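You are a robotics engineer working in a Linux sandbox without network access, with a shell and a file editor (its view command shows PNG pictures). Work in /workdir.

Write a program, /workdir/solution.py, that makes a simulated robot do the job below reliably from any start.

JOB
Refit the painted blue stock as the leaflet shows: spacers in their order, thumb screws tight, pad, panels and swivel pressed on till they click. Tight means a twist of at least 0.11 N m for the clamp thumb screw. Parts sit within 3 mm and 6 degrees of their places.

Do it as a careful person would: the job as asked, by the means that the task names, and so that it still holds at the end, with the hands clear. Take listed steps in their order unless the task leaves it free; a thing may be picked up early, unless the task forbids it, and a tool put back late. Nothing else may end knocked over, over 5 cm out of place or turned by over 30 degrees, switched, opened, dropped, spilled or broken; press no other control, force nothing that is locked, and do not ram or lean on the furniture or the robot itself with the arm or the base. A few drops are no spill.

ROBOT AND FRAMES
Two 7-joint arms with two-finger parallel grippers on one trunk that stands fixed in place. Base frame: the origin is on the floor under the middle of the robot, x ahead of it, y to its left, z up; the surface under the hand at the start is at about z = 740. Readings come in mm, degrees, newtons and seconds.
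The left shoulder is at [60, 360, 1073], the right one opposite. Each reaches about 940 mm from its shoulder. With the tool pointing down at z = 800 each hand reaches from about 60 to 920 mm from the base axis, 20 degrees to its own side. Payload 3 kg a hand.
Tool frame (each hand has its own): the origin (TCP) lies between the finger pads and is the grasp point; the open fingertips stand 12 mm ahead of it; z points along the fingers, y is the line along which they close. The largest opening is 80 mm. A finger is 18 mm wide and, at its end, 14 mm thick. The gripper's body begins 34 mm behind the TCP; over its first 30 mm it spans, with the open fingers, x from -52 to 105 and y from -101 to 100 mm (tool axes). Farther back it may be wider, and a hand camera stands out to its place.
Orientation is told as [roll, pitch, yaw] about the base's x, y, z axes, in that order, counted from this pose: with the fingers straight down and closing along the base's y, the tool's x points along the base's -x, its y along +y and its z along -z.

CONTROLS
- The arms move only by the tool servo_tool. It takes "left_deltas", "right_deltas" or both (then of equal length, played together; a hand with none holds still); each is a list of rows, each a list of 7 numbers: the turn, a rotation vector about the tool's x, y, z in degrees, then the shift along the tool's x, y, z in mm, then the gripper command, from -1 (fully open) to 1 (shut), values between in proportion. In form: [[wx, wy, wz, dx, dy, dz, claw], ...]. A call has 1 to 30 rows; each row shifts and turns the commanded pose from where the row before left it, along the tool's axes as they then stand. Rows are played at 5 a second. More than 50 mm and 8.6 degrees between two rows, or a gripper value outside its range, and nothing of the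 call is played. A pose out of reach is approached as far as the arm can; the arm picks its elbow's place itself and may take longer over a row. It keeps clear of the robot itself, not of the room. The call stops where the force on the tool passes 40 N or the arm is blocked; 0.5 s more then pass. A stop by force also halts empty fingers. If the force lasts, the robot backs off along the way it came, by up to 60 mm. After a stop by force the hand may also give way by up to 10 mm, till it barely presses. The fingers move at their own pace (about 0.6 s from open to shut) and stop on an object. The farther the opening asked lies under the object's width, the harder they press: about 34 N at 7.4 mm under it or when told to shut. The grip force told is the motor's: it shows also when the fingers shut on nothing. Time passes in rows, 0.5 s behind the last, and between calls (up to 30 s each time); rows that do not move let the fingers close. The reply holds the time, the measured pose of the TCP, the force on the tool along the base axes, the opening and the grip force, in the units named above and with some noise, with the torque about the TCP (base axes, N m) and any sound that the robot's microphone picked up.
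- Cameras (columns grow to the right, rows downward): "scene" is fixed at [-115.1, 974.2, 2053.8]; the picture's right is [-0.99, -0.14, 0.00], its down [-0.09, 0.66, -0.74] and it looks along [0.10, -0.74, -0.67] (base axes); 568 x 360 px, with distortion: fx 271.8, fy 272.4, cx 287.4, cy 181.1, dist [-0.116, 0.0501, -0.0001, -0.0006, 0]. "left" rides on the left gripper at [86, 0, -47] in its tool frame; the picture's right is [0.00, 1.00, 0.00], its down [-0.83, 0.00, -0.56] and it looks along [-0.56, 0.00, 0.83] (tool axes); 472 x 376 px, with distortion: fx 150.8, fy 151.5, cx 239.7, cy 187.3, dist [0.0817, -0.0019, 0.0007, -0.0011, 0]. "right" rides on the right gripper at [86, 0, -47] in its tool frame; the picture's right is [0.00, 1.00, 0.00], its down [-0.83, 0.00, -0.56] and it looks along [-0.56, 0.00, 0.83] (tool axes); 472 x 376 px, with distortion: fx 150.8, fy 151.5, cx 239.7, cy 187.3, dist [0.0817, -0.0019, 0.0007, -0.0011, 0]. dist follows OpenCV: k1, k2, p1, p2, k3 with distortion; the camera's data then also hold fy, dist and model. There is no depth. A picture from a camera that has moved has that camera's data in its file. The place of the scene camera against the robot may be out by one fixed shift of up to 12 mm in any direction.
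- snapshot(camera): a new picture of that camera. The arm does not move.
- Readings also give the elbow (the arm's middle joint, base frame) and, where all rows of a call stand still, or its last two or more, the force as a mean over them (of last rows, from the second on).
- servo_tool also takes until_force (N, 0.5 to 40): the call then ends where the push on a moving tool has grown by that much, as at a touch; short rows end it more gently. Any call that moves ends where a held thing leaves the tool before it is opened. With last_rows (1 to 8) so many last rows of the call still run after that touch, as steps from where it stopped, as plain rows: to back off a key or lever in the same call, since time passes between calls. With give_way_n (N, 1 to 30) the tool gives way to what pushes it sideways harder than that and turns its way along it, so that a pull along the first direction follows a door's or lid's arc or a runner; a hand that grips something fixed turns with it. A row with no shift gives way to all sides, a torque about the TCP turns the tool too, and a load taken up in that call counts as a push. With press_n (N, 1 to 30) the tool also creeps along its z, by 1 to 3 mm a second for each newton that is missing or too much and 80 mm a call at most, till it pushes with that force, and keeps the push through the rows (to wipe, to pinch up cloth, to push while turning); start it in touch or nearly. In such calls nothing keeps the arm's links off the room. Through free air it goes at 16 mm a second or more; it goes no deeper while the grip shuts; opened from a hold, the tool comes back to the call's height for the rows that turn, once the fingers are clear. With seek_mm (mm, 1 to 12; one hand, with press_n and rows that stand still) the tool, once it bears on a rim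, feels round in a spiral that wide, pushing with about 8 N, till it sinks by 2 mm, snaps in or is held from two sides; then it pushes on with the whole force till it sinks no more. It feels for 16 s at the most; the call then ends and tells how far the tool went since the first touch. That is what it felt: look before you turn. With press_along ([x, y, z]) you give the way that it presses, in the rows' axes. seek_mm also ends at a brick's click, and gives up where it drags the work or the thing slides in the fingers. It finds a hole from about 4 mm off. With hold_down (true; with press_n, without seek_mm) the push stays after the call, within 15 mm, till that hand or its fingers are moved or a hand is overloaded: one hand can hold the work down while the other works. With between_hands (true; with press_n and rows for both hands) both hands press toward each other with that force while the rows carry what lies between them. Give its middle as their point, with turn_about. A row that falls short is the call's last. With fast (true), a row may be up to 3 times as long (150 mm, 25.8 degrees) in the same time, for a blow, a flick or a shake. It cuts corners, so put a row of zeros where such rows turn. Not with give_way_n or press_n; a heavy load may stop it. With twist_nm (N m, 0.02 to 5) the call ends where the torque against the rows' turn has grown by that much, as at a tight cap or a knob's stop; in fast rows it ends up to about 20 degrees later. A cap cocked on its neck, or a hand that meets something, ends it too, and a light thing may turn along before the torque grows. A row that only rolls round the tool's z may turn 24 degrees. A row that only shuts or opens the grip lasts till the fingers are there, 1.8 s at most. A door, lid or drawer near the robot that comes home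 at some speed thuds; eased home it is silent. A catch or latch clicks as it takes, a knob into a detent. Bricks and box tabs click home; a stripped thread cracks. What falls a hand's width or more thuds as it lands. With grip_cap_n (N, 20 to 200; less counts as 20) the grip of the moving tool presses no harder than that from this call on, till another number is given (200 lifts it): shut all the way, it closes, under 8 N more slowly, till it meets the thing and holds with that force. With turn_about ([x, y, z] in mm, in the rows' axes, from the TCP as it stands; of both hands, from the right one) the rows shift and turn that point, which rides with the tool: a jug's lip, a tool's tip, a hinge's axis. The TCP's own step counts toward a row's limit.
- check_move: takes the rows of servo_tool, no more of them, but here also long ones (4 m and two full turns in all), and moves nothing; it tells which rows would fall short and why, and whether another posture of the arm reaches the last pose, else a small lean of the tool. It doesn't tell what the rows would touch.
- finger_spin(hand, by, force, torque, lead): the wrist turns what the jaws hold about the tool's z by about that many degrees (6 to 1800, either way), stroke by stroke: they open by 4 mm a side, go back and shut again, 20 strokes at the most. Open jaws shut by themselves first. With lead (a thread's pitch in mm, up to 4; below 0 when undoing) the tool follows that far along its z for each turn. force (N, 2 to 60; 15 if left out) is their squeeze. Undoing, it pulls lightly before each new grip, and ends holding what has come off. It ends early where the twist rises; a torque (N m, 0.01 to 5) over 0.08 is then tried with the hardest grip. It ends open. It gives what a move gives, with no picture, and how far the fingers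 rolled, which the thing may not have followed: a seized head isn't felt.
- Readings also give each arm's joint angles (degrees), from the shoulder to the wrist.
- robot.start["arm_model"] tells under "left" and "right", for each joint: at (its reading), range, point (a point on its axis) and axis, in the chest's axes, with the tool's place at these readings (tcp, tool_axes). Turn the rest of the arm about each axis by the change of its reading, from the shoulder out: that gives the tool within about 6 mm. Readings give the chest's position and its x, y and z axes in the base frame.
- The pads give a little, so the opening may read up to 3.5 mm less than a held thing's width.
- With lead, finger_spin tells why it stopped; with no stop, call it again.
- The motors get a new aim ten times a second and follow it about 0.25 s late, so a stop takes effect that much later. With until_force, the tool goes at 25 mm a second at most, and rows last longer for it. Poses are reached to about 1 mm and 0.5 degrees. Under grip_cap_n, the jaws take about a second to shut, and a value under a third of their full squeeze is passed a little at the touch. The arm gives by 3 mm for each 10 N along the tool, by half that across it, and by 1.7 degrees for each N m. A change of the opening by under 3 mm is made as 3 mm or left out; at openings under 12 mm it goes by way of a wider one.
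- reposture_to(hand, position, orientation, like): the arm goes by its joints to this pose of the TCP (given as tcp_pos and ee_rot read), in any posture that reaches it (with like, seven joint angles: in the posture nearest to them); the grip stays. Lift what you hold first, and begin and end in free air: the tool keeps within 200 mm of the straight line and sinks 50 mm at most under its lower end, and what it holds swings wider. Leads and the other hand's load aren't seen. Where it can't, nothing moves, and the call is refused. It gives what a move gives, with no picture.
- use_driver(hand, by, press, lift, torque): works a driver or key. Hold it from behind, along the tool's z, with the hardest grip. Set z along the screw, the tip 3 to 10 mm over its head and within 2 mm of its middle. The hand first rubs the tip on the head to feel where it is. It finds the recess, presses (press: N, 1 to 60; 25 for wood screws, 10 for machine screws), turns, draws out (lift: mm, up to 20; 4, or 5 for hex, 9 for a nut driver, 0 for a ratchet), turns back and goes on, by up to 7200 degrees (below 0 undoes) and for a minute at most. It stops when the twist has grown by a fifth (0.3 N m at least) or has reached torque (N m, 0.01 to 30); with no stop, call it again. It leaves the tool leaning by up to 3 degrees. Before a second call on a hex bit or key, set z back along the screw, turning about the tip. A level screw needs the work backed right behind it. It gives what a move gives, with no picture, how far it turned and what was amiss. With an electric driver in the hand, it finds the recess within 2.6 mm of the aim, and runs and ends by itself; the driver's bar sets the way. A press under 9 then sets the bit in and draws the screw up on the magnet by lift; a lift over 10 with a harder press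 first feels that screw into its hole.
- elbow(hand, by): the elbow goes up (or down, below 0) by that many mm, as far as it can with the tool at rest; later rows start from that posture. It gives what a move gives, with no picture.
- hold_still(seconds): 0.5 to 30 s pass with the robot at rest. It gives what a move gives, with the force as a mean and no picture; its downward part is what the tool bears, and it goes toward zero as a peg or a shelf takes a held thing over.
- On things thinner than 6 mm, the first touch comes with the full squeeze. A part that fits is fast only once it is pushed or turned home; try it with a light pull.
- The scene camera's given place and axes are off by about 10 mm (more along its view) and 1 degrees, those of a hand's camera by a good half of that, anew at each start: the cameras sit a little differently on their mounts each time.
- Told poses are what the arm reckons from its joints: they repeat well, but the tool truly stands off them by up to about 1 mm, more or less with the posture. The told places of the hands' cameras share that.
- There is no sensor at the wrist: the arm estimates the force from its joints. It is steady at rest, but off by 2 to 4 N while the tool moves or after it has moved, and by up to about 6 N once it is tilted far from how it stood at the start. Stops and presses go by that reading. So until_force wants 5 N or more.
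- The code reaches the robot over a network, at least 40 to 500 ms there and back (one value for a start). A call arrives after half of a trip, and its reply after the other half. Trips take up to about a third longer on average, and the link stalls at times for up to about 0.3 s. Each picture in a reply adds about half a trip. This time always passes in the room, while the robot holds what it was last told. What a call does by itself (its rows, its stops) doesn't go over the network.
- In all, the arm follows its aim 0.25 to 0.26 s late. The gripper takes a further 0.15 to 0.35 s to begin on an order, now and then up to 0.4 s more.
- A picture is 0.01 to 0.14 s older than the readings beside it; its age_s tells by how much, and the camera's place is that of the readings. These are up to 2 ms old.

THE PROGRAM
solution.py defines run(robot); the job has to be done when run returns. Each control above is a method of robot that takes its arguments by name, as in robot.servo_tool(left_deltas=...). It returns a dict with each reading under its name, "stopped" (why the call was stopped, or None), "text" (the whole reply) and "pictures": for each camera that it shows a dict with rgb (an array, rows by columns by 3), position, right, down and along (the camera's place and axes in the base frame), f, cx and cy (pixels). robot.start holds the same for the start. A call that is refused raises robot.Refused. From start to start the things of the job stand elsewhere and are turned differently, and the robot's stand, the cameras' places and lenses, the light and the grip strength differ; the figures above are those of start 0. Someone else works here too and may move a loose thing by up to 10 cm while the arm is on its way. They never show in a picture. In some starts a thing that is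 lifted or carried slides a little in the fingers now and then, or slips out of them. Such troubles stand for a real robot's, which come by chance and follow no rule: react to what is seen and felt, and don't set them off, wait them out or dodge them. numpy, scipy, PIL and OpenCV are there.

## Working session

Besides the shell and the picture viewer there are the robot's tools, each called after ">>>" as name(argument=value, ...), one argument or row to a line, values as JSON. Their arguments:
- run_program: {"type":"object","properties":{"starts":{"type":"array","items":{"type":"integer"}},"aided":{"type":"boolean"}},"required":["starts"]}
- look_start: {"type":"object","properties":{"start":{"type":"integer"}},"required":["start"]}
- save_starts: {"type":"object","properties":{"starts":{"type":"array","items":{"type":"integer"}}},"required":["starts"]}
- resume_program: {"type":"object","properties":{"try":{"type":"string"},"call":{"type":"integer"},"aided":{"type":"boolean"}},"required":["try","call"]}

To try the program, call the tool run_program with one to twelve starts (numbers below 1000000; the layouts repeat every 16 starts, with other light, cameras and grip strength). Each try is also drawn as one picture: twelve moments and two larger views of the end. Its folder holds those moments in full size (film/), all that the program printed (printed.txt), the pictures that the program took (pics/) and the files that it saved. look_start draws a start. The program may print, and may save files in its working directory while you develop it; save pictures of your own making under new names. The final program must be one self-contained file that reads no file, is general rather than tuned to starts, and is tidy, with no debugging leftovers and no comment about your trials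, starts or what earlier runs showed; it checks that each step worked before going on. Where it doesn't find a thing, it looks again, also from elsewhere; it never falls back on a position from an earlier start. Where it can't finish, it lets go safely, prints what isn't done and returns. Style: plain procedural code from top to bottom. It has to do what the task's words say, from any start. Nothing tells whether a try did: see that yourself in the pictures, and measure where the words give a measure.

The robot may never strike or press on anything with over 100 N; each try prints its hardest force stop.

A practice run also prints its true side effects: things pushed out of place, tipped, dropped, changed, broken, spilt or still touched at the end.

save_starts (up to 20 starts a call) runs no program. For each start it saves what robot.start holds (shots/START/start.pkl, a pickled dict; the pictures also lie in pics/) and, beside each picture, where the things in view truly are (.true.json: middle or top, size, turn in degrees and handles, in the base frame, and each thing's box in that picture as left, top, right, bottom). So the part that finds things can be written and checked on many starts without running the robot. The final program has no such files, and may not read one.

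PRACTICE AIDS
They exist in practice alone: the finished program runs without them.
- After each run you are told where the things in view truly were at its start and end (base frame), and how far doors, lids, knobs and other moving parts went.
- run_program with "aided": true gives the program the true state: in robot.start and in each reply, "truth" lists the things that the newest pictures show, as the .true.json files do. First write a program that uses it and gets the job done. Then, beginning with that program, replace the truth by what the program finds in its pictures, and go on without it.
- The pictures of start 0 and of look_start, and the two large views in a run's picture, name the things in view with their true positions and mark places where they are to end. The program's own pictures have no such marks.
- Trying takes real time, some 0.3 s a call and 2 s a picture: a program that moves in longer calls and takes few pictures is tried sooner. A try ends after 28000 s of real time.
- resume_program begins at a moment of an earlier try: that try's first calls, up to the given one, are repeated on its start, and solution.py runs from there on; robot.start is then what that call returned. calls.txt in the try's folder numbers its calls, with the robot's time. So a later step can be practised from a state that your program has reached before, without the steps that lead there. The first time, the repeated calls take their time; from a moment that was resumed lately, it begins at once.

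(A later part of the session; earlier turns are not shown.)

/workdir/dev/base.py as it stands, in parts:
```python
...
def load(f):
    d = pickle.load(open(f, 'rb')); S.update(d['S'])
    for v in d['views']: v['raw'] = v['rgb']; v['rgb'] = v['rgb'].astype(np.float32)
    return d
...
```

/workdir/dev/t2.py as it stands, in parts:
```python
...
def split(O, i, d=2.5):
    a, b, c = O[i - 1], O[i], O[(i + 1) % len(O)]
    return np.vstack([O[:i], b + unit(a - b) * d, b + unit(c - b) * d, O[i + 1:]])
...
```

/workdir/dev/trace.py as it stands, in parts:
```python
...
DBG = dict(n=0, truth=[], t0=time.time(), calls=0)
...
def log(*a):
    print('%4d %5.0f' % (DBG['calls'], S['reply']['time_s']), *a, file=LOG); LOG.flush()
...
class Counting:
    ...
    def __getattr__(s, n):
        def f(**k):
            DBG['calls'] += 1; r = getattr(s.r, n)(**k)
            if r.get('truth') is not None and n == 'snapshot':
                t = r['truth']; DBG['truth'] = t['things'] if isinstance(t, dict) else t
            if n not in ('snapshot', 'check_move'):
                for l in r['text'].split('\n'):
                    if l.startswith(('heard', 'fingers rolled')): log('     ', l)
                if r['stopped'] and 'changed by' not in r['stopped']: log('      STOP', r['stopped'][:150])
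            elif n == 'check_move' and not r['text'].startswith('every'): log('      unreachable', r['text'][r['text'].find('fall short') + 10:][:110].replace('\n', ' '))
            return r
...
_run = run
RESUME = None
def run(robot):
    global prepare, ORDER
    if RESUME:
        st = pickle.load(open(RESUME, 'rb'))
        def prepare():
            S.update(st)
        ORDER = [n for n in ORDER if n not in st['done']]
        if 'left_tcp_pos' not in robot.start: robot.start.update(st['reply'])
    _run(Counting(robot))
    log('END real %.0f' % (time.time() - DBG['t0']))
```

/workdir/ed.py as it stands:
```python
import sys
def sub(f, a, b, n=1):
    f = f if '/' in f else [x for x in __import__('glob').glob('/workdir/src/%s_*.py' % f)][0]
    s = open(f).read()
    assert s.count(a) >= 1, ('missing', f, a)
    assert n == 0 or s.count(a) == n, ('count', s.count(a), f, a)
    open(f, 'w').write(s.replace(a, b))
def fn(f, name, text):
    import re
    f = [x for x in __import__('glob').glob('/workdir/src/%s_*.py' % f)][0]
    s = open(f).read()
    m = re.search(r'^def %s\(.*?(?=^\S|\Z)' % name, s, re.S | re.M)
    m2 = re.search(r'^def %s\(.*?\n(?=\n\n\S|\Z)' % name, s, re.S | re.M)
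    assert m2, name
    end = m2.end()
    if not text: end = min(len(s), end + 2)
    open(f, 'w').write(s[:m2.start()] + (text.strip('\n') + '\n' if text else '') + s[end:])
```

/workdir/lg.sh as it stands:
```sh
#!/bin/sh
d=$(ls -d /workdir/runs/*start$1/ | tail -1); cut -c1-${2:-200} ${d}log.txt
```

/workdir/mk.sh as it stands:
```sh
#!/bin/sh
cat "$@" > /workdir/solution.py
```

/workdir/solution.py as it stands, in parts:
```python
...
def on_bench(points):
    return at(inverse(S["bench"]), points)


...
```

View /workdir/runs/036_start3/film.png

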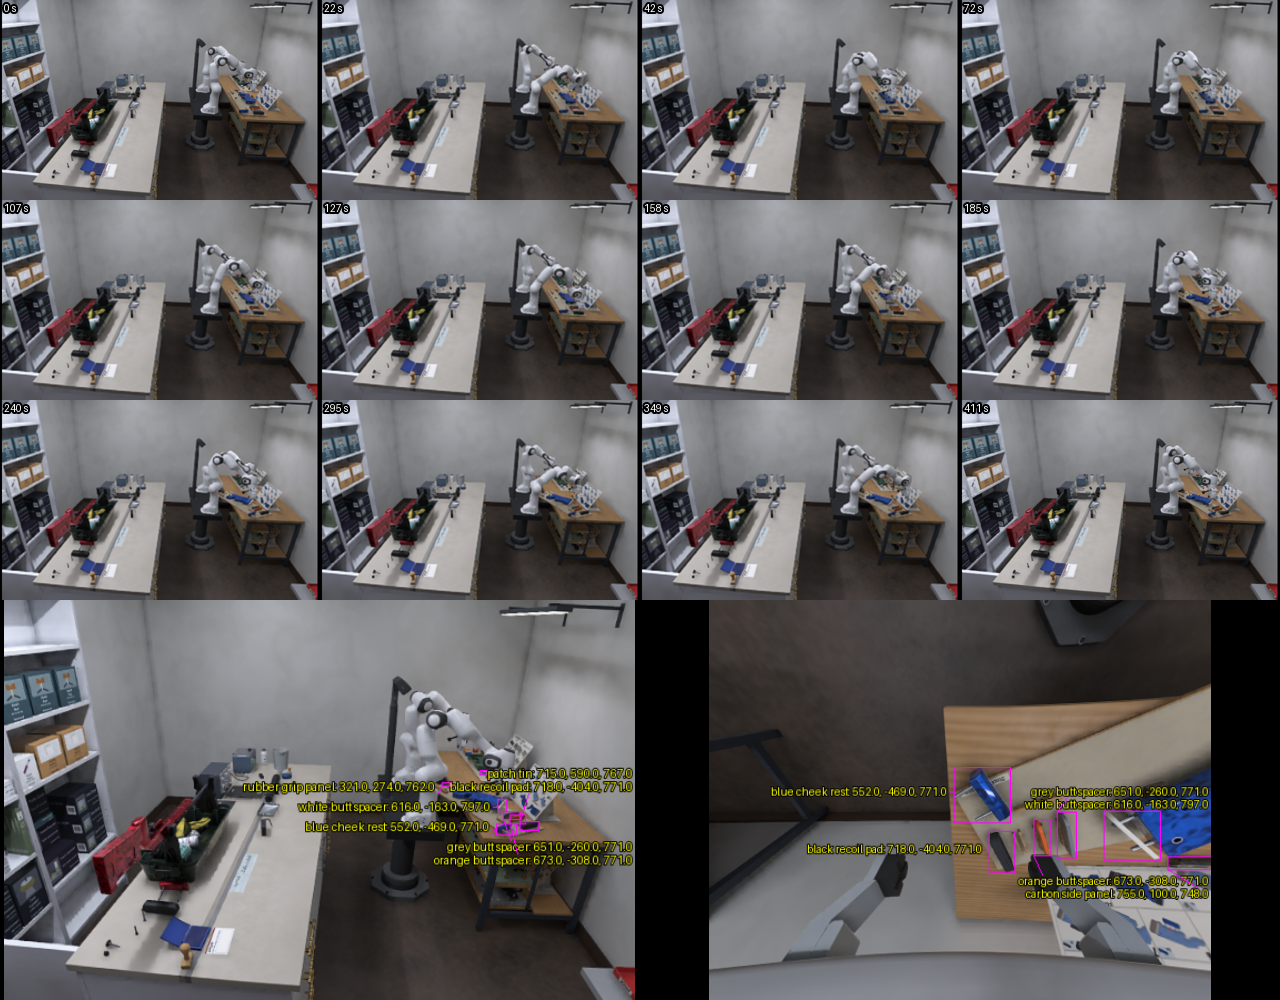

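```bash
cd /workdir && python3 - <<'E'
from ed import *
sub('dev/trace.py', """            if n not in ('snapshot', 'check_move'):
""", """            if SPY and n == 'servo_tool' and SPY[0] <= DBG['calls'] <= SPY[1]:
                q = s.r.snapshot(camera=SPY[2]); t = q['truth']; t = t['things'] if isinstance(t, dict) else t
                log('        spy', on_bench(r[SPY[2] + '_tcp_pos']), r[SPY[2] + '_ee_rot'], r[SPY[2] + '_grip_width'], r[SPY[2] + '_ft_force'], [(x['name'][:6], on_bench(x['centre']), x['yaw'], x['tilt']) for x in t if any(k in x['name'] for k in SPY[3:])])
            if SPY and DBG['calls'] > SPY[1]: raise SystemExit
            if n not in ('snapshot', 'check_move'):
""")
sub('dev/trace.py', "RESUME = None\n", "RESUME = None\nSPY = None\n#OPT\n")
sub('dev/trace.py', "        st = pickle.load(open(RESUME, 'rb'))\n", "        st = pickle.load(open(RESUME, 'rb')); DBG['calls'] = int(RESUME[-8:-4])\n")
E
cat mkall.sh
cat > opt.sh <<'E'
#!/bin/sh
# usage: opt.sh 'python lines'  -> builds traced solution with options
cd /workdir; ./mkall.sh dev/trace.py; python3 - "$1" <<'P'
import sys
s=open('/workdir/solution.py').read().replace('#OPT', sys.argv[1]); open('/workdir/solution.py','w').write(s)
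P
E
chmod +x opt.sh; ./opt.sh "RESUME='/workdir/runs/036_start3/state0088.pkl'; SPY=(130,145,'right','white','butt stock')"; tail -18 solution.py
```

```text
#!/bin/sh
cd /workdir; cat src/[a-j]_*.py "$@" > solution.py; python3 -m pyflakes solution.py 2>/dev/null | head; python3 -c "import ast;ast.parse(open('solution.py').read())"
    pickle.dump(state(), open('state%04d.pkl' % DBG['calls'], 'wb'))
wrapf('refit', lambda r, n: log('  home' if r else '  NOT HOME', n), checkpoint)
wrapf('withdraw', None, lambda: log('TROUBLE', traceback.format_exc().strip().split('\n')[-1], [f.name for f in traceback.extract_tb(__import__('sys').exc_info()[2])][1:]))
wrapf('survey', None, lambda: log('  survey'))
_run = run
RESUME = None
SPY = None
RESUME='/workdir/runs/036_start3/state0088.pkl'; SPY=(130,145,'right','white','butt stock')
def run(robot):
    global prepare, ORDER
    if RESUME:
        st = pickle.load(open(RESUME, 'rb')); DBG['calls'] = int(RESUME[-8:-4])
        def prepare():
            S.update(st)
        ORDER = [n for n in ORDER if n not in st['done']]
        if 'left_tcp_pos' not in robot.start: robot.start.update(st['reply'])
    _run(Counting(robot))
    log('END real %.0f' % (time.time() - DBG['t0']))
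```

>>> resume_program(
  try="036_start3",
  call=88,
  aided=true,
)

```text
start 3: the program ran to its end; ended at 171 s after 73 calls; force stops 0; side effects: none; picture: runs/037_start3/film.png
truly, at the start (base frame, mm): white butt spacer middle [635.0, -364.0, 771.0], turned 0.0 degrees; grey butt spacer middle [635.0, -259.0, 771.0], turned 0.0 degrees; orange butt spacer middle [635.0, -312.0, 771.0], turned 0.0 degrees; blue cheek rest middle [458.0, -405.0, 771.0], turned -170.0 degrees; black recoil pad middle [635.0, -418.0, 771.0], turned 0.0 degrees; clamp thumb screw middle [766.0, 186.0, 749.0], turned -37.0 degrees; clamp thumb screw middle [477.0, 54.0, 766.0], turned 89.0 degrees; carbon side panel middle [755.0, 100.0, 748.0], turned -87.0 degrees; rubber grip panel middle [563.0, 367.0, 762.0], turned -144.0 degrees; push button swivel middle [469.0, 245.0, 784.0], turned 0.0 degrees; blue butt stock middle [626.0, 43.0, 785.0], turned -90.0 degrees; beige work board middle [580.0, -30.0, 764.0], turned -90.0 degrees
truly, at the end (base frame, mm): white butt spacer middle [628.0, -127.0, 784.0], turned 0.0 degrees; grey butt spacer middle [635.0, -259.0, 771.0], turned 0.0 degrees; orange butt spacer middle [635.0, -312.0, 771.0], turned 0.0 degrees; blue cheek rest middle [458.0, -405.0, 771.0], turned -170.0 degrees; black recoil pad middle [635.0, -418.0, 771.0], turned 0.0 degrees; clamp thumb screw middle [766.0, 186.0, 749.0], turned -37.0 degrees; clamp thumb screw middle [477.0, 54.0, 766.0], turned 89.0 degrees; carbon side panel middle [755.0, 100.0, 748.0], turned -87.0 degrees; rubber grip panel middle [563.0, 367.0, 762.0], turned -144.0 degrees; push button swivel middle [469.0, 245.0, 784.0], turned 0.0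 degrees; stock leaflet middle [891.0, -59.0, 873.0], turned -86.0 degrees; blue butt stock middle [626.0, 44.0, 785.0], turned -90.0 degrees; beige work board middle [580.0, -30.0, 764.0], turned -90.0 degrees; brass rod guide middle [715.0, 495.0, 767.0], turned -90.0 degrees; patch tin middle [715.0, 590.0, 767.0], turned -90.0 degrees; yellow spout cap middle [810.0, 515.0, 772.0], turned -90.0 degrees
```

```bash
cd /workdir && ./lg.sh 3 260; sed -n 125,165p runs/037_start3/calls.txt | grep -v snapshot | tr '\n' ';'
```

```text
  88    96 PART white spacer real 23
 100   105    stock [ -0.2  -1.6 784.4] yaw -0.1 err [ 0.2 -1.2 -0.6] yaw 0.0
 112   115    fit white spacer score 0.27 at [   9.4 -407.3  771.9] yaw -0.1 tilt 2.6 | err [-0.   0.1  0.9] true yaw 0.0 tilt 90 pics [4]
 113   115   pick right white spacer cost 10.0 lean [ 2.6 -0.1] yaw -0 at [ 0.  0. 20.] cant 0
 119   123    picked w 7.2
 126   134      feel right [ -0.  -0. -14.] went 6.8 at [   1.4 -216.7  791.8] F [0.5 0.8 2.8] stop
 127   135      press right 12 at [   1.7 -216.7  791.7] F [-2.3 -0.4 11.5]
 130   138         spy [   1.7 -202.1  805.6] [-0.1, -0.1, -0.2] 7.2 [0.1, 0.5, 1.6] [('white ', array([   2. , -202.4,  785. ]), 0.0, 89), ('blue b', array([ -0.4,  -0.4, 785. ]), -90.0, 0)]
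 130   140      feel right [ 0.  11.5  0. ] went 12.0 at [   1.7 -202.1  805.6] F [0.1 0.5 1.6] 
 131   140         spy [   1.7 -184.6  805.3] [-0.1, -0.6, -0.2] 7.2 [0.8, -2.6, 0.5] [('white ', array([   2. , -184.4,  785. ]), 0.0, 89), ('blue b', array([ -0.4,   0.6, 785. ]), -90.0, 0)]
 131   143      feel right [ 0. 22.  0.] went 17.5 at [   1.7 -184.6  805.3] F [ 0.8 -2.6  0.5] stop
 132   143         spy [   1.6 -185.5  805.5] [0.0, -0.5, 0.0] 7.2 [1.1, -0.1, -0.3] [('white ', array([   2. , -186.4,  785. ]), 0.0, 89), ('blue b', array([ -0.4,   0.6, 785. ]), -90.0, 0)]
 133   144         spy [   1.4 -186.7  805.6] [0.0, -0.5, -0.1] 11.8 [0.7, -2.2, 1.8] [('white ', array([   2. , -186.4,  784. ]), 0.0, 90), ('blue b', array([ -0.4,   0.6, 785. ]), -90.0, 0)]
 134   146         spy [   1.7 -185.3  830. ] [-0.1, -0.1, 0.0] 12.0 [-0.1, -0.5, 0.4] [('white ', array([   2. , -186.4,  784. ]), 0.0, 90), ('blue b', array([ -0.4,   0.6, 785. ]), -90.0, 0)]
 135   148         spy [   2.4 -211.6  829.4] [-0.1, -10.0, 90.1] 0.0 [1.5, 1.2, 1.5] [('white ', array([   2. , -186.4,  784. ]), 0.0, 90), ('blue b', array([ -0.4,   0.6, 785. ]), -90.0, 0)]
 136   151         spy [   1.1 -211.   795.7] [0.0, -10.1, 89.9] 0.0 [0.9, 1.8, 0.3] [('white ', array([   2. , -186.4,  784. ]), 0.0, 90), ('blue b', array([ -0.4,   0.6, 785. ]), -90.0, 0)]
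 137   154         spy [   1.1 -211.2  795.7] [0.0, -10.1, 89.9] 0.0 [0.8, 2.0, 0.4] [('white ', array([   2. , -186.4,  784. ]), 0.0, 90), ('blue b', array([ -0.4,   0.6, 785. ]), -90.0, 0)]
 138   155         spy [   2.1 -211.3  794.5] [0.0, -10.1, 89.9] 0.0 [1.1, 1.4, 1.4] [('white ', array([   2. , -186.4,  784. ]), 0.0, 90), ('blue b', array([ -0.4,   0.6, 785. ]), -90.0, 0)]
 139   156         spy [   2.1 -211.4  794.7] [0.0, -10.1, 89.9] 0.0 [1.0, 1.3, 1.4] [('white ', array([   2. , -186.4,  784. ]), 0.0, 90), ('blue b', array([ -0.4,   0.6, 785. ]), -90.0, 0)]
 140   157         spy [   1.1 -211.2  795.7] [0.0, -10.1, 89.9] 0.0 [1.0, 1.3, 1.4] [('white ', array([   2. , -186.4,  784. ]), 0.0, 90), ('blue b', array([ -0.4,   0.6, 785. ]), -90.0, 0)]
 141   158         spy [   1.7 -185.6  794. ] [0.0, -9.8, 89.8] 0.0 [0.3, 0.2, 0.0] [('white ', array([   1.9, -170.4,  784. ]), 0.0, 90), ('blue b', array([ -0.4,   0.6, 785. ]), -90.0, 0)]
 141   162      feel right [ 0.1 32.3  0. ] went 25.6 at [   1.7 -185.6  794. ] F [0.3 0.2 0. ] stop
 142   162         spy [   1.5 -195.2  793.7] [0.0, -9.9, 89.8] 0.0 [1.0, 2.1, 0.9] [('white ', array([   1.9, -170.4,  784. ]), 0.0, 90), ('blue b', array([ -0.4,   0.6, 785. ]), -90.0, 0)]
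 143   164         spy [   1.3 -196.2  843.6] [0.0, -9.9, 89.8] 0.0 [1.3, 1.7, 0.5] [('white ', array([   1.9, -170.4,  784. ]), 0.0, 90), ('blue b', array([ -0.4,   0.6, 785. ]), -90.0, 0)]
 145   165         spy [  70.9 -206.5  887.4] [-0.1, -0.3, -0.2] 79.4 [0.6, 0.5, 0.9] [('white ', array([   1.9, -170.4,  784. ]), 0.0, 90), ('blue b', array([ -0.4,   0.6, 785. ]), -90.0, 0)]
125 131.6 s servo_tool;126 133.7 s servo_tool;127 135.0 s servo_tool;128 136.3 s servo_tool;129 137.6 s servo_tool;130 139.9 s servo_tool;132 142.9 s servo_tool;134 144.1 s servo_tool;136 146.1 s servo_tool;138 147.8 s servo_tool;140 151.2 s servo_tool;142 153.8 s servo_tool;144 154.9 s servo_tool;146 156.1 s servo_tool;148 157.2 s servo_tool;150 158.4 s servo_tool;152 162.1 s servo_tool;154 163.7 s servo_tool;156 165.4 s servo_tool;158 166.2 s check_move;159 169.4 s servo_tool;161 170.7 s servo_tool;
```

```bash
cd /workdir && cat > dev/peek.py <<'E'
def run(robot):
    print(robot.start['text'][:900])
    robot.snapshot(camera='right'); robot.snapshot(camera='left')
E
cp dev/peek.py solution.py
```

```text
(no output)
```

>>> resume_program(
  try="036_start3",
  call=139,
)

```text
start 3: the program ran to its end; ended at 164 s after 2 calls; force stops 0; side effects: painted body is still touched; painted spacer white is still touched; picture: runs/038_start3/film.png
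truly, at the start (base frame, mm): white butt spacer middle [635.0, -364.0, 771.0], turned 0.0 degrees; grey butt spacer middle [635.0, -259.0, 771.0], turned 0.0 degrees; orange butt spacer middle [635.0, -312.0, 771.0], turned 0.0 degrees; blue cheek rest middle [458.0, -405.0, 771.0], turned -170.0 degrees; black recoil pad middle [635.0, -418.0, 771.0], turned 0.0 degrees; clamp thumb screw middle [766.0, 186.0, 749.0], turned -37.0 degrees; clamp thumb screw middle [477.0, 54.0, 766.0], turned 89.0 degrees; carbon side panel middle [755.0, 100.0, 748.0], turned -87.0 degrees; rubber grip panel middle [563.0, 367.0, 762.0], turned -144.0 degrees; push button swivel middle [469.0, 245.0, 784.0], turned 0.0 degrees; blue butt stock middle [626.0, 43.0, 785.0], turned -90.0 degrees; beige work board middle [580.0, -30.0, 764.0], turned -90.0 degrees
truly, at the end (base frame, mm): white butt spacer middle [620.0, -166.0, 803.0], turned 38.0 degrees; grey butt spacer middle [655.0, -264.0, 771.0], turned 25.0 degrees; orange butt spacer middle [677.0, -312.0, 771.0], turned 25.0 degrees; blue cheek rest middle [556.0, -472.0, 771.0], turned -145.0 degrees; black recoil pad middle [722.0, -408.0, 771.0], turned 25.0 degrees; clamp thumb screw middle [766.0, 186.0, 749.0], turned -37.0 degrees; clamp thumb screw middle [362.0, -5.0, 766.0], turned -67.0 degrees; carbon side panel middle [755.0, 100.0, 748.0], turned -87.0 degrees; rubber grip panel middle [326.0, 271.0, 762.0], turned -119.0 degrees; push button swivel middle [293.0, 124.0, 784.0], turned 25.0 degrees; blue butt stock middle [531.0, -1.0, 797.0], turned -62.0 degrees; beige work board middle [509.0, -79.0, 764.0], turned -65.0 degrees; stock leaflet middle [891.0, -59.0, 873.0], turned -86.0 degrees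; brass rod guide middle [715.0, 495.0, 767.0], turned -90.0 degrees; patch tin middle [715.0, 590.0, 767.0], turned -90.0 degrees; yellow spout cap middle [810.0, 515.0, 772.0], turned -90.0 degrees
time_s: 163.7
left_tcp_pos: [450.9, 499.5, 999.4]
left_ee_rot: [-0.1, 0.1, -0.1]
left_ft_force: [0.6, -1.3, -0.4]
left_moment: [0.08, -0.02, -0.05]
left_grip_width: 79.9
left_grasp_force: 0.0
left_joint angles: [-21.1, -17.2, 1.5, 148.7, 0.7, 48.6, -20.3]
left_elbow: [47.0, 353.1, 1399.1]
right_tcp_pos: [625.9, -164.7, 823.6]
right_ee_rot: [0.5, -9.3, 89.7]
right_ft_force: [-1.5, -2.7, -0.5]
right_moment: [-0.23, 0.34, -1.15]
right_grip_width: 32.6
right_grasp_force: 33.6
right_joint angles: [-24.9, 39.7, 42.1, 116.8, -29.7, 34.0, -54.9]
right_elbow: [308.8, -414.9, 1277.0]
right joints allow a turn about the tool's z of: [230.0, -170.0]
chest position: [-0.1, 0.0, 1073.1]
chest axes: [[1.0, 0.0, 0.0], [0.0, 1.0, 0.0], [0.0, 0.0, 1.0]]
stopped in row 3 (right hand): the force on the tool changed by as much as was asked; the commanded pose now lies on the row's line, as far along as the t
```

```bash
cd /workdir && cat > dev/peek.py <<'E'
def run(robot):
    print('\n'.join(l for l in robot.start['text'].split('\n') if not l.startswith(('left', 'chest')))[:900])
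    robot.snapshot(camera='right'); robot.snapshot(camera='left')
E
cp dev/peek.py solution.py
```

```text
(no output)
```

>>> resume_program(
  try="036_start3",
  call=136,
)

```text
start 3: the program ran to its end; ended at 159 s after 2 calls; force stops 0; side effects: painted body is still touched; painted spacer white is still touched; picture: runs/039_start3/film.png
truly, at the start (base frame, mm): white butt spacer middle [635.0, -364.0, 771.0], turned 0.0 degrees; grey butt spacer middle [635.0, -259.0, 771.0], turned 0.0 degrees; orange butt spacer middle [635.0, -312.0, 771.0], turned 0.0 degrees; blue cheek rest middle [458.0, -405.0, 771.0], turned -170.0 degrees; black recoil pad middle [635.0, -418.0, 771.0], turned 0.0 degrees; clamp thumb screw middle [766.0, 186.0, 749.0], turned -37.0 degrees; clamp thumb screw middle [477.0, 54.0, 766.0], turned 89.0 degrees; carbon side panel middle [755.0, 100.0, 748.0], turned -87.0 degrees; rubber grip panel middle [563.0, 367.0, 762.0], turned -144.0 degrees; push button swivel middle [469.0, 245.0, 784.0], turned 0.0 degrees; blue butt stock middle [626.0, 43.0, 785.0], turned -90.0 degrees; beige work board middle [580.0, -30.0, 764.0], turned -90.0 degrees
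truly, at the end (base frame, mm): white butt spacer middle [628.0, -138.0, 809.0], turned 0.0 degrees; grey butt spacer middle [635.0, -257.0, 771.0], turned 0.0 degrees; orange butt spacer middle [635.0, -310.0, 771.0], turned 0.0 degrees; blue cheek rest middle [458.0, -403.0, 771.0], turned -170.0 degrees; black recoil pad middle [636.0, -416.0, 771.0], turned 0.0 degrees; clamp thumb screw middle [766.0, 186.0, 749.0], turned -37.0 degrees; carbon side panel middle [755.0, 100.0, 748.0], turned -87.0 degrees; rubber grip panel middle [563.0, 369.0, 762.0], turned -144.0 degrees; push button swivel middle [469.0, 247.0, 784.0], turned 0.0 degrees; beige work board middle [580.0, -28.0, 764.0], turned -90.0 degrees; blue butt stock middle [626.0, 47.0, 796.0], turned -90.0 degrees; stock leaflet middle [891.0, -59.0, 873.0], turned -86.0 degrees; brass rod guide middle [715.0, 495.0, 767.0], turned -90.0 degrees; patch tin middle [715.0, 590.0, 767.0], turned -90.0 degrees; yellow spout cap middle [810.0, 515.0, 772.0], turned -90.0 degrees; red spout cap middle [810.0, 595.0, 772.0], turned -90.0 degrees
time_s: 158.5
right_tcp_pos: [627.4, -138.4, 828.7]
right_ee_rot: [-0.2, -0.6, 0.0]
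right_ft_force: [1.1, -9.2, -3.2]
right_moment: [-0.2, -0.06, -0.19]
right_grip_width: 10.6
right_grasp_force: 0.1
right_joint angles: [1.8, 32.6, 19.7, 113.9, -18.6, 36.0, 33.8]
right_elbow: [294.8, -324.9, 1297.0]
right joints allow a turn about the tool's z of: [130.0, -270.0]
```

```bash
cd /workdir && cut -c1-210 runs/036_start5/log.txt | grep -v ' far ' | sed -n '/PART recoil/,$p' | head -120
```

```text
 318   345 PART recoil pad real 167
 330   352    stock [  1.5   3.2 785.2] yaw -0.0 err [0.7 0.9 0.2] yaw 0.0
 342   362    fit recoil pad score 0.01 at [   9.1 -462.7  772.1] yaw 1.5 tilt 0.3 | err [-26.7  13.9   1.1] true yaw -5.0 tilt 90 pics [60]
 342   362    fit recoil pad score 0.65 at [  35.9 -475.8  771.9] yaw -4.9 tilt 0.2 | err [0.1 0.8 0.9] true yaw -5.0 tilt 90 pics [60]
 354   371    fit recoil pad score 0.69 at [  35.8 -475.9  771.9] yaw -4.9 tilt 0.1 | err [0.  0.7 0.9] true yaw -5.0 tilt 90 pics [63]
 355   371   pick right recoil pad cost 10.0 lean [-0.1  0. ] yaw -5 at [ 0.  0. 20.] cant 0
 364   380    picked w 24.6
 369   389      feel right [ -0.  -0. -14.] went 6.9 at [   2.9 -222.5  792.1] F [-0.9  0.3  0.3] stop
 370   390      press right 12 at [   3.1 -222.5  792.1] F [-3.5 -1.1  8.6]
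 386   404    fit recoil pad score 0.56 at [   3.6 -221.8  772.2] yaw 0.4 tilt 0.2 | err [0.8 0.8 1.2] true yaw 0.0 tilt 90 pics [67]
 396   425      both [2.8 0.3 0.1] [-2.8 -0.4  0.1] L [ -76.6 -223.6  778.8] [-0.6  0.5  1.6] R [  81.7 -226.7  777.1] [-0.2  0.5  0.2]
 397   426      both [ 2.8 -0.2  0.8] [-2.8  0.2  0.3] L [ -75.2 -224.4  779.9] [-4.8  1.2  0.8] R [  80.4 -227.4  778.5] [ 4.3 -0.6 -0.5]
 398   428      both [ 2.8  0.8 -0.5] [-2.8  1.  -1.4] L [ -74.5 -224.   778.3] [-10.    0.    0.9] R [  79.8 -226.4  777.5] [ 8.4 -0.3 -0.4]
 399   430      both [2.8 0.3 1.4] [-2.8 -0.2 -0.2] L [ -73.6 -224.5  779.1] [-17.2   0.5   1.4] R [  79.3 -227.9  778.6] [15.  -1.5 -1.8]
 400   432      both [2.8 0.9 0.4] [-2.8  1.6 -1.5] L [ -73.7 -224.6  778.8] [-20.8  -0.6   1.2] R [  78.4 -227.6  777.9] [20.4 -1.2 -0.4]
 401   435      both [ 1.9  3.1 13.6] [ 1.9  3.1 13.6] L [ -73.7 -223.3  788.4] [-27.6   0.7   0. ] R [  82.6 -224.9  792.7] [26.2 -1.  -0.3]
 402   436      both [-0.2  1.8  4. ] [-0.2  0.4 -1.2] L [ -74.1 -222.1  793.4] [-27.4   0.8   0.2] R [  82.1 -225.4  791.6] [24.6 -1.2 -1.3]
 403   437      both [ 0.3  0.6 -1. ] [ 0.3  0.9 -0.1] L [ -73.7 -221.5  793.2] [-28.    0.9   0.5] R [  82.5 -224.7  791.4] [24.9 -1.4 -1.7]
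 404   438      both [-0.1 -0.  -0.8] [-0.1  0.2  0.1] L [ -73.9 -221.3  791.7] [-28.1   0.9   0.3] R [  82.1 -224.4  791.6] [24.7 -1.6 -1.1]
 405   440      both [0.  2.5 0. ] [0.  2.5 0. ] L [ -73.9 -219.   791.2] [-28.7   0.8   1. ] R [  82.4 -222.1  791.6] [26.8 -2.7 -1.9]
 406   442      both [0.  2.5 0. ] [0.  2.5 0. ] L [ -73.9 -216.2  791.7] [-27.1  -0.1   1.1] R [  82.6 -220.6  791.4] [27.1 -4.8 -2.4]
 407   443      both [0.  2.5 0. ] [0.  2.5 0. ] L [ -73.7 -214.2  791.4] [-27.2  -0.2   0.2] R [  82.6 -219.6  790.8] [26.7 -7.7 -2.2]
 408   445      both [0.  2.5 0. ] [0.  2.5 0. ] L [ -73.6 -211.8  791. ] [-27.9  -0.3   0.9] R [  82.8 -219.1  790.5] [27.3 -9.2 -2.7]
 409   446      both [0.  2.5 0. ] [0.  2.5 0. ] L [ -74.1 -209.9  791.2] [-27.1  -1.1   0.9] R [  82.3 -216.2  789.6] [26.1 -7.  -3. ]
 410   448      both [0.  2.5 0. ] [0.  2.5 0. ] L [ -74.7 -208.1  791.2] [-28.3  -0.5   0.4] R [  81.5 -212.   789.1] [24.6 -4.  -4.2]
 411   450      both [0.  2.5 0. ] [0.  2.5 0. ] L [ -75.  -205.6  791.4] [-28.8  -0.3   0.4] R [  81.5 -211.1  789.1] [26.4 -4.4 -3.8]
 412   451      both [0.  2.5 0. ] [0.  2.5 0. ] L [ -74.8 -203.3  791.4] [-28.9  -1.4   1.4] R [  81.7 -209.9  788.9] [24.2 -7.7 -3.8]
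 413   454      both [-16.   -2.   -0.1] [16.  -2.   0.1] L [ -79.6 -200.1  795. ] [0.1 0.9 1.3] R [  87.4 -204.   785.4] [-1.9 -1.  -0.6]
 420   464      feel left [ -0.  -0. -10.] went 5.8 at [ -4.5  21.2 815.7] F [-0.6 -0.7  1. ] stop
 421   465      press left 25 at [ -4.5  21.2 815.6] F [-9.3  1.1 24.5]
 424   471 TROUBLE <run_path>.Trouble: the right hand met something on its way down ['f', 'refit', 'drive_home', 'push_plate', 'reach_behind', 'lower']
 426   475   survey
 456   503    leaflet [154. -88.   0.] -6.0 score 0.61
 456   503 PART recoil pad real 257
 469   515    stock [  2.2   3.3 785. ] yaw 0.2 err [ 1.3 -0.   0. ] yaw 0.0
 470   515       STOP stopped in row 10 (left hand): the force on the tool passed its limit at 40 N (the readings are from after the stop) (hand on the other arm); the comm
 470   519 TROUBLE <run_path>.Trouble: the left arm was stopped on its way ['f', 'refit', 'drive_home', 'push_plate', 'lower', 'travel']
 472   521   survey
 503   552    leaflet [154. -88.   0.] -7.5 score 0.59
 503   552 PART recoil pad real 274
 516   564    stock [  2.    3.5 785.2] yaw 0.2 err [1.1 0.1 0.2] yaw 0.0
 518   569 TROUBLE <run_path>.Trouble: the left arm does not reach ['f', 'refit', 'drive_home', 'push_plate', 'lower', 'travel']
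 520   570   survey
 552   600    leaflet [154. -88.   0.] -7.5 score 0.59
 552   600 PART recoil pad real 291
 565   614    stock [  2.1   3.5 785.1] yaw 0.2 err [1.2 0.1 0.1] yaw 0.0
 566   614       STOP stopped in row 10 (left hand): the force on the tool passed its limit at 40 N (the readings are from after the stop) (hand on the other arm); the comm
 566   616 TROUBLE <run_path>.Trouble: the left arm was stopped on its way ['f', 'refit', 'drive_home', 'push_plate', 'lower', 'travel']
 568   618   survey
 599   648    leaflet [154. -88.   0.] -7.5 score 0.59
 599   648 PART recoil pad real 309
 613   662    stock [  1.9   3.4 785. ] yaw 0.2 err [1.1 0.1 0. ] yaw 0.0
 615   666 TROUBLE <run_path>.Trouble: the left arm does not reach ['f', 'refit', 'drive_home', 'push_plate', 'lower', 'travel']
 617   668   survey
 648   699    leaflet [154. -88.   0.] -7.5 score 0.59
 648   699 PART recoil pad real 326
 661   711    stock [  1.7   3.5 785.2] yaw 0.2 err [0.9 0.1 0.2] yaw 0.0
 663   715 TROUBLE <run_path>.Trouble: the left arm does not reach ['f', 'refit', 'drive_home', 'push_plate', 'lower', 'travel']
 665   717   survey
 697   748    leaflet [154. -88.   0.] -7.5 score 0.59
 698   752 END real 343
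```

```bash
cd /workdir && cut -c1-200 runs/036_start0/log.txt | grep -v ' far ' | sed -n '/PART recoil/,$p' | head -90
```

```text
 322   373 PART recoil pad real 166
 334   382    stock [  1.4   1.2 785.7] yaw -0.0 err [0.3 0.7 0.7] yaw 0.0
 346   394    fit recoil pad score 0.66 at [  11.6 -460.7  771.5] yaw 0.1 tilt 0.2 | err [1.4 0.8 0.5] true yaw 0.0 tilt 90 pics [61]
 347   394   pick right recoil pad cost 10.0 lean [-0.1  0.1] yaw 0 at [ 0.  0. 20.] cant 0
 352   402    picked w 24.7
 358   413      feel right [ -0.  -0. -14.] went 8.6 at [   3.2 -224.9  791.3] F [-1.8  1.2 -1.3] stop
 359   414      press right 12 at [   3.2 -224.7  791.2] F [-6.3 -0.5 10.7]
 375   429    fit recoil pad score 0.41 at [   2.7 -224.2  771.7] yaw 0.1 tilt 0.9 | err [0.5 0.4 0.7] true yaw 0.0 tilt 90 pics [65]
 385   447      both [ 2.8  0.7 -0.4] [-2.8 -0.2 -0.6] L [ -77.8 -225.9  779.5] [0.1 0.2 0.1] R [  81.3 -229.2  777.3] [0.1 1.4 0.7]
 386   449      both [ 2.8 -0.3  0.8] [-2.8  0.4 -0.1] L [ -75.9 -226.9  780.1] [-2.6  0.6 -0.1] R [  79.4 -228.7  777.4] [4.1 1.3 0.4]
 387   451      both [2.8 0.9 0.1] [-2.8 -0.2 -0.2] L [ -75.  -225.9  779.6] [-7.7  0.3 -0.3] R [  78.7 -230.1  778.5] [7.1 1.3 0.5]
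 388   453      both [ 2.8 -0.3  0.7] [-2.8  1.5 -1.5] L [ -74.6 -227.7  779.6] [-13.3  -0.1  -0.1] R [  77.9 -229.   778.5] [13.2  0.1  2.1]
 389   456      both [2.8 1.8 0.7] [-2.8  0.2 -1.5] L [ -74.7 -226.7  780. ] [-18.5  -0.8  -0.2] R [  76.7 -229.3  778.4] [19.2  1.6  1. ]
 390   459      both [ 3.7  3.3 13.6] [ 3.7  3.3 13.6] L [ -72.8 -224.4  792.6] [-25.9   0.1   0.3] R [  82.6 -227.1  791.8] [23.7  1.1 -2.7]
 391   460      both [-0.2  1.   1. ] [-0.2  1.1  0.2] L [ -72.6 -223.9  793.2] [-26.1  -0.1   0.5] R [  82.6 -225.8  792.4] [24.5  0.7 -1.5]
 392   461      both [-0.3  0.5  0.4] [-0.3 -0.2 -0.4] L [ -72.6 -223.1  794.1] [-25.9   0.    0.5] R [  82.4 -226.6  791.6] [24.3  0.3 -2.5]
 393   462      both [-0.2 -0.3 -0.5] [-0.2  0.6  0.4] L [ -73.2 -222.8  793.6] [-25.1  -0.2   0.5] R [  82.1 -225.5  791.9] [23.6  1.1 -1.6]
 394   464      both [0.  2.5 0. ] [0.  2.5 0. ] L [ -73.  -220.7  793.3] [-25.4  -0.2   0.3] R [  82.1 -223.   791.7] [23.5  0.8 -0.8]
 395   466      both [0.  2.5 0. ] [0.  2.5 0. ] L [ -73.  -218.9  793.1] [-25.3  -0.4   0.1] R [  82.3 -220.7  792.4] [22.5 -1.  -0.5]
 396   468      both [0.  2.5 0. ] [0.  2.5 0. ] L [ -72.7 -216.9  793.1] [-24.7   0.1   0.5] R [  82.2 -219.8  792. ] [21.6 -4.3 -2.8]
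 397   469      both [0.  2.5 0. ] [0.  2.5 0. ] L [ -72.8 -214.5  793.6] [-26.1  -1.    0.4] R [  82.4 -219.4  791.8] [22.7 -7.5 -1.9]
 398   472      both [0.  2.5 0. ] [0.  2.5 0. ] L [ -73.4 -212.1  793.6] [-28.5  -0.3   0.5] R [  81.7 -213.1  791.3] [26.1  1.2 -3.5]
 399   473      both [0.  2.5 0. ] [0.  2.5 0. ] L [ -73.3 -209.3  793.6] [-27.7  -0.9   0.5] R [  81.7 -211.3  791.2] [26.  -1.1 -3.2]
 400   475      both [0.  2.5 0. ] [0.  2.5 0. ] L [ -73.3 -209.3  793.9] [-28.7  -4.5   2.1] R [  81.6 -209.3  791.3] [26.4 -3.5 -4.2]
 401   477      both [0.  2.5 0. ] [0.  2.5 0. ] L [ -73.8 -206.3  794.9] [-28.5  -2.9   2.9] R [  81.7 -208.1  791. ] [22.  -6.6 -3.4]
 402   480      both [-16.  -2.   0.] [16. -2. -0.] L [ -78.5 -202.4  796.2] [0.  0.1 0.9] R [  88.2 -202.6  786.9] [-1.   1.6  1.3]
 410   491      feel left [ -0.  -0. -10.] went 6.0 at [ -4.8  18.5 816.3] F [-1.  -0.4  0.9] stop
 411   492      press left 25 at [ -4.6  18.4 816.3] F [-9.2  1.3 23.4]
 415   501      feel right [ 0. 20.  0.] went 5.4 at [   3.3 -232.9  795.7] F [-1.4  1.9  1.7] stop
 416   502      press right 16 at [   5.2 -228.3  795.4] F [ -1.2 -14.5   0.4]
 417   502       heard: snap
 417   504      press right 24 at [   5.9 -226.9  794.7] F [ -0.1 -23.    0.1]
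 433   522    stock [  2.1   1.6 785.4] yaw 0.1 err [0.1 1.2 0.4] yaw 0.0
 433   522    fit recoil pad score 0.73 at [   4.4 -203.1  785.9] yaw 0.3 tilt 0.5 | err [0.3 1.5 0.9] true yaw 0.0 tilt 90 pics [68]
 433   522   home recoil pad
 433   522 PART cheek rest real 259
 445   536    stock [  2.4   1.1 785.3] yaw 0.3 err [0.4 0.7 0.3] yaw 0.0
 457   546    fit cheek rest score 0.51 at [-149.7 -469.2  770.8] yaw -114.4 tilt 2.1 | err [0.9 0.2 0.7] true yaw 156.0 tilt 0 pics [74]
 458   546   pick right cheek rest cost 3.0 lean [-1.9  0.7] yaw -24 at [0.8 0.  4. ] cant 0
 463   554    picked w 30.9
 467   561    inhand cheek rest shift [0. 0. 0.] turn [0. 0. 0.] w 30.9 at [-112.5  -73.9  836.4] yaw 0.5 tilt 0.4 | err [-0.2  1.9  0.3] true yaw -90.0 tilt 2 pic 78
 469   567      feel right [ -0.  -0. -14.] went 9.0 at [-111.2  -73.5  775. ] F [-0.3  2.9  2.1] stop
 470   568      press right 12 at [-111.6  -73.4  774.5] F [-2.2  2.1 10.3]
 475   574      feel right [11.5  0.1 -0. ] went 2.9 at [-106.4  -73.4  788.2] F [-3.4  0.9  0.7] stop
 479   580      feel right [11.5  0.1 -0. ] went 11.0 at [-98.  -74.2 789.1] F [-2.2  4.7 -0.9] 
 480   582      feel right [35.   0.2 -0.1] went 18.1 at [-79.9 -73.3 789. ] F [-2.5  2.7 -1.4] stop
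 488   597      feel right [43.2  0.2 -0.1] went 23.6 at [-94.6 -73.5 795.2] F [-4.5  1.6 -1.1] stop
 502   609    stock [  4.2  -0.1 785.3] yaw -0.5 err [0.2 0.5 0.3] yaw -1.0
 502   609    fit cheek rest score 0.14 at [-53.6 -73.2 795.8] yaw -2.7 tilt 0.8 | err [14.7 -0.8 11. ] true yaw -92.0 tilt 0 pics [79]
 502   609 TROUBLE <run_path>.Trouble: the cheek rest is not in its seat ['f', 'refit', 'is_home']
 504   612   survey
 533   638    leaflet [186. -20.   0.] 3.0 score 0.61
 533   638 PART cheek rest real 310
 546   654    stock [  4.5   0.  785.6] yaw -0.4 err [0.5 0.6 0.6] yaw -1.0
 558   665    fit cheek rest score 0.30 at [-61.7 -70.3 774.7] yaw -2.2 tilt 1.1 | err [ 6.7  2.3 -9.9] true yaw -92.0 tilt 0 pics [92]
 558   665 TROUBLE <run_path>.Trouble: the cheek rest cannot be gripped for its seat ['f', 'refit', 'bring', 'bring_cheek_rest', 'fetch']
 560   669   survey
 590   699    leaflet [186. -20.   0.] 3.0 score 0.62
 590   699 PART cheek rest real 332
 604   714    stock [  4.5  -0.2 785.7] yaw -0.5 err [0.5 0.3 0.7] yaw -1.0
 616   726    fit cheek rest score 0.31 at [-62.1 -71.9 774.8] yaw -1.2 tilt 2.8 | err [  6.3   1.1 -10.7] true yaw -92.0 tilt 0 pics [105]
 616   726 TROUBLE <run_path>.Trouble: the cheek rest cannot be gripped for its seat ['f', 'refit', 'bring', 'bring_cheek_rest', 'fetch']
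 618   729   survey
 649   760    leaflet [186. -20.   0.] 3.0 score 0.61
 649   760 PART cheek rest real 354
 663   777    stock [  4.5  -0.  785.1] yaw -0.5 err [0.5 0.5 0.1] yaw -1.0
 675   788    fit cheek rest score 0.31 at [-61.9 -72.6 774.1] yaw -1.7 tilt 1.3 | err [  6.5   0.3 -11.4] true yaw -92.0 tilt 0 pics [118]
 675   788 TROUBLE <run_path>.Trouble: the cheek rest cannot be gripped for its seat ['f', 'refit', 'bring', 'bring_cheek_rest', 'fetch']
 677   792   survey
 706   820    leaflet [186. -20.   0.] 3.0 score 0.61
 706   820 PART cheek rest real 376
 720   835    stock [  4.5  -0.3 785.5] yaw -0.4 err [0.5 0.3 0.5] yaw -1.0
 732   846    fit cheek rest score 0.30 at [-61.7 -72.2 774.5] yaw -1.5 tilt 2.5 | err [  6.6   0.7 -11.3] true yaw -92.0 tilt 0 pics [131]
 732   846 TROUBLE <run_path>.Trouble: the cheek rest cannot be gripped for its seat ['f', 'refit', 'bring', 'bring_cheek_rest', 'fetch']
 734   850   survey
 763   877    leaflet [186. -20.   0.] 3.0 score 0.61
 763   877 PART cheek rest real 397
 777   891    stock [  4.5  -0.4 785.5] yaw -0.5 err [0.5 0.1 0.5] yaw -1.0
 789   904    fit cheek rest score 0.30 at [-61.8 -72.6 774.6] yaw -1.6 tilt 1.4 | err [  6.5   0.3 -10.6] true yaw -92.0 tilt 0 pics [144]
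 789   904 TROUBLE <run_path>.Trouble: the cheek rest cannot be gripped for its seat ['f', 'refit', 'bring', 'bring_cheek_rest', 'fetch']
 791   908   survey
 820   936    leaflet [186. -20.   0.] 3.0 score 0.61
 821   939 END real 419
```

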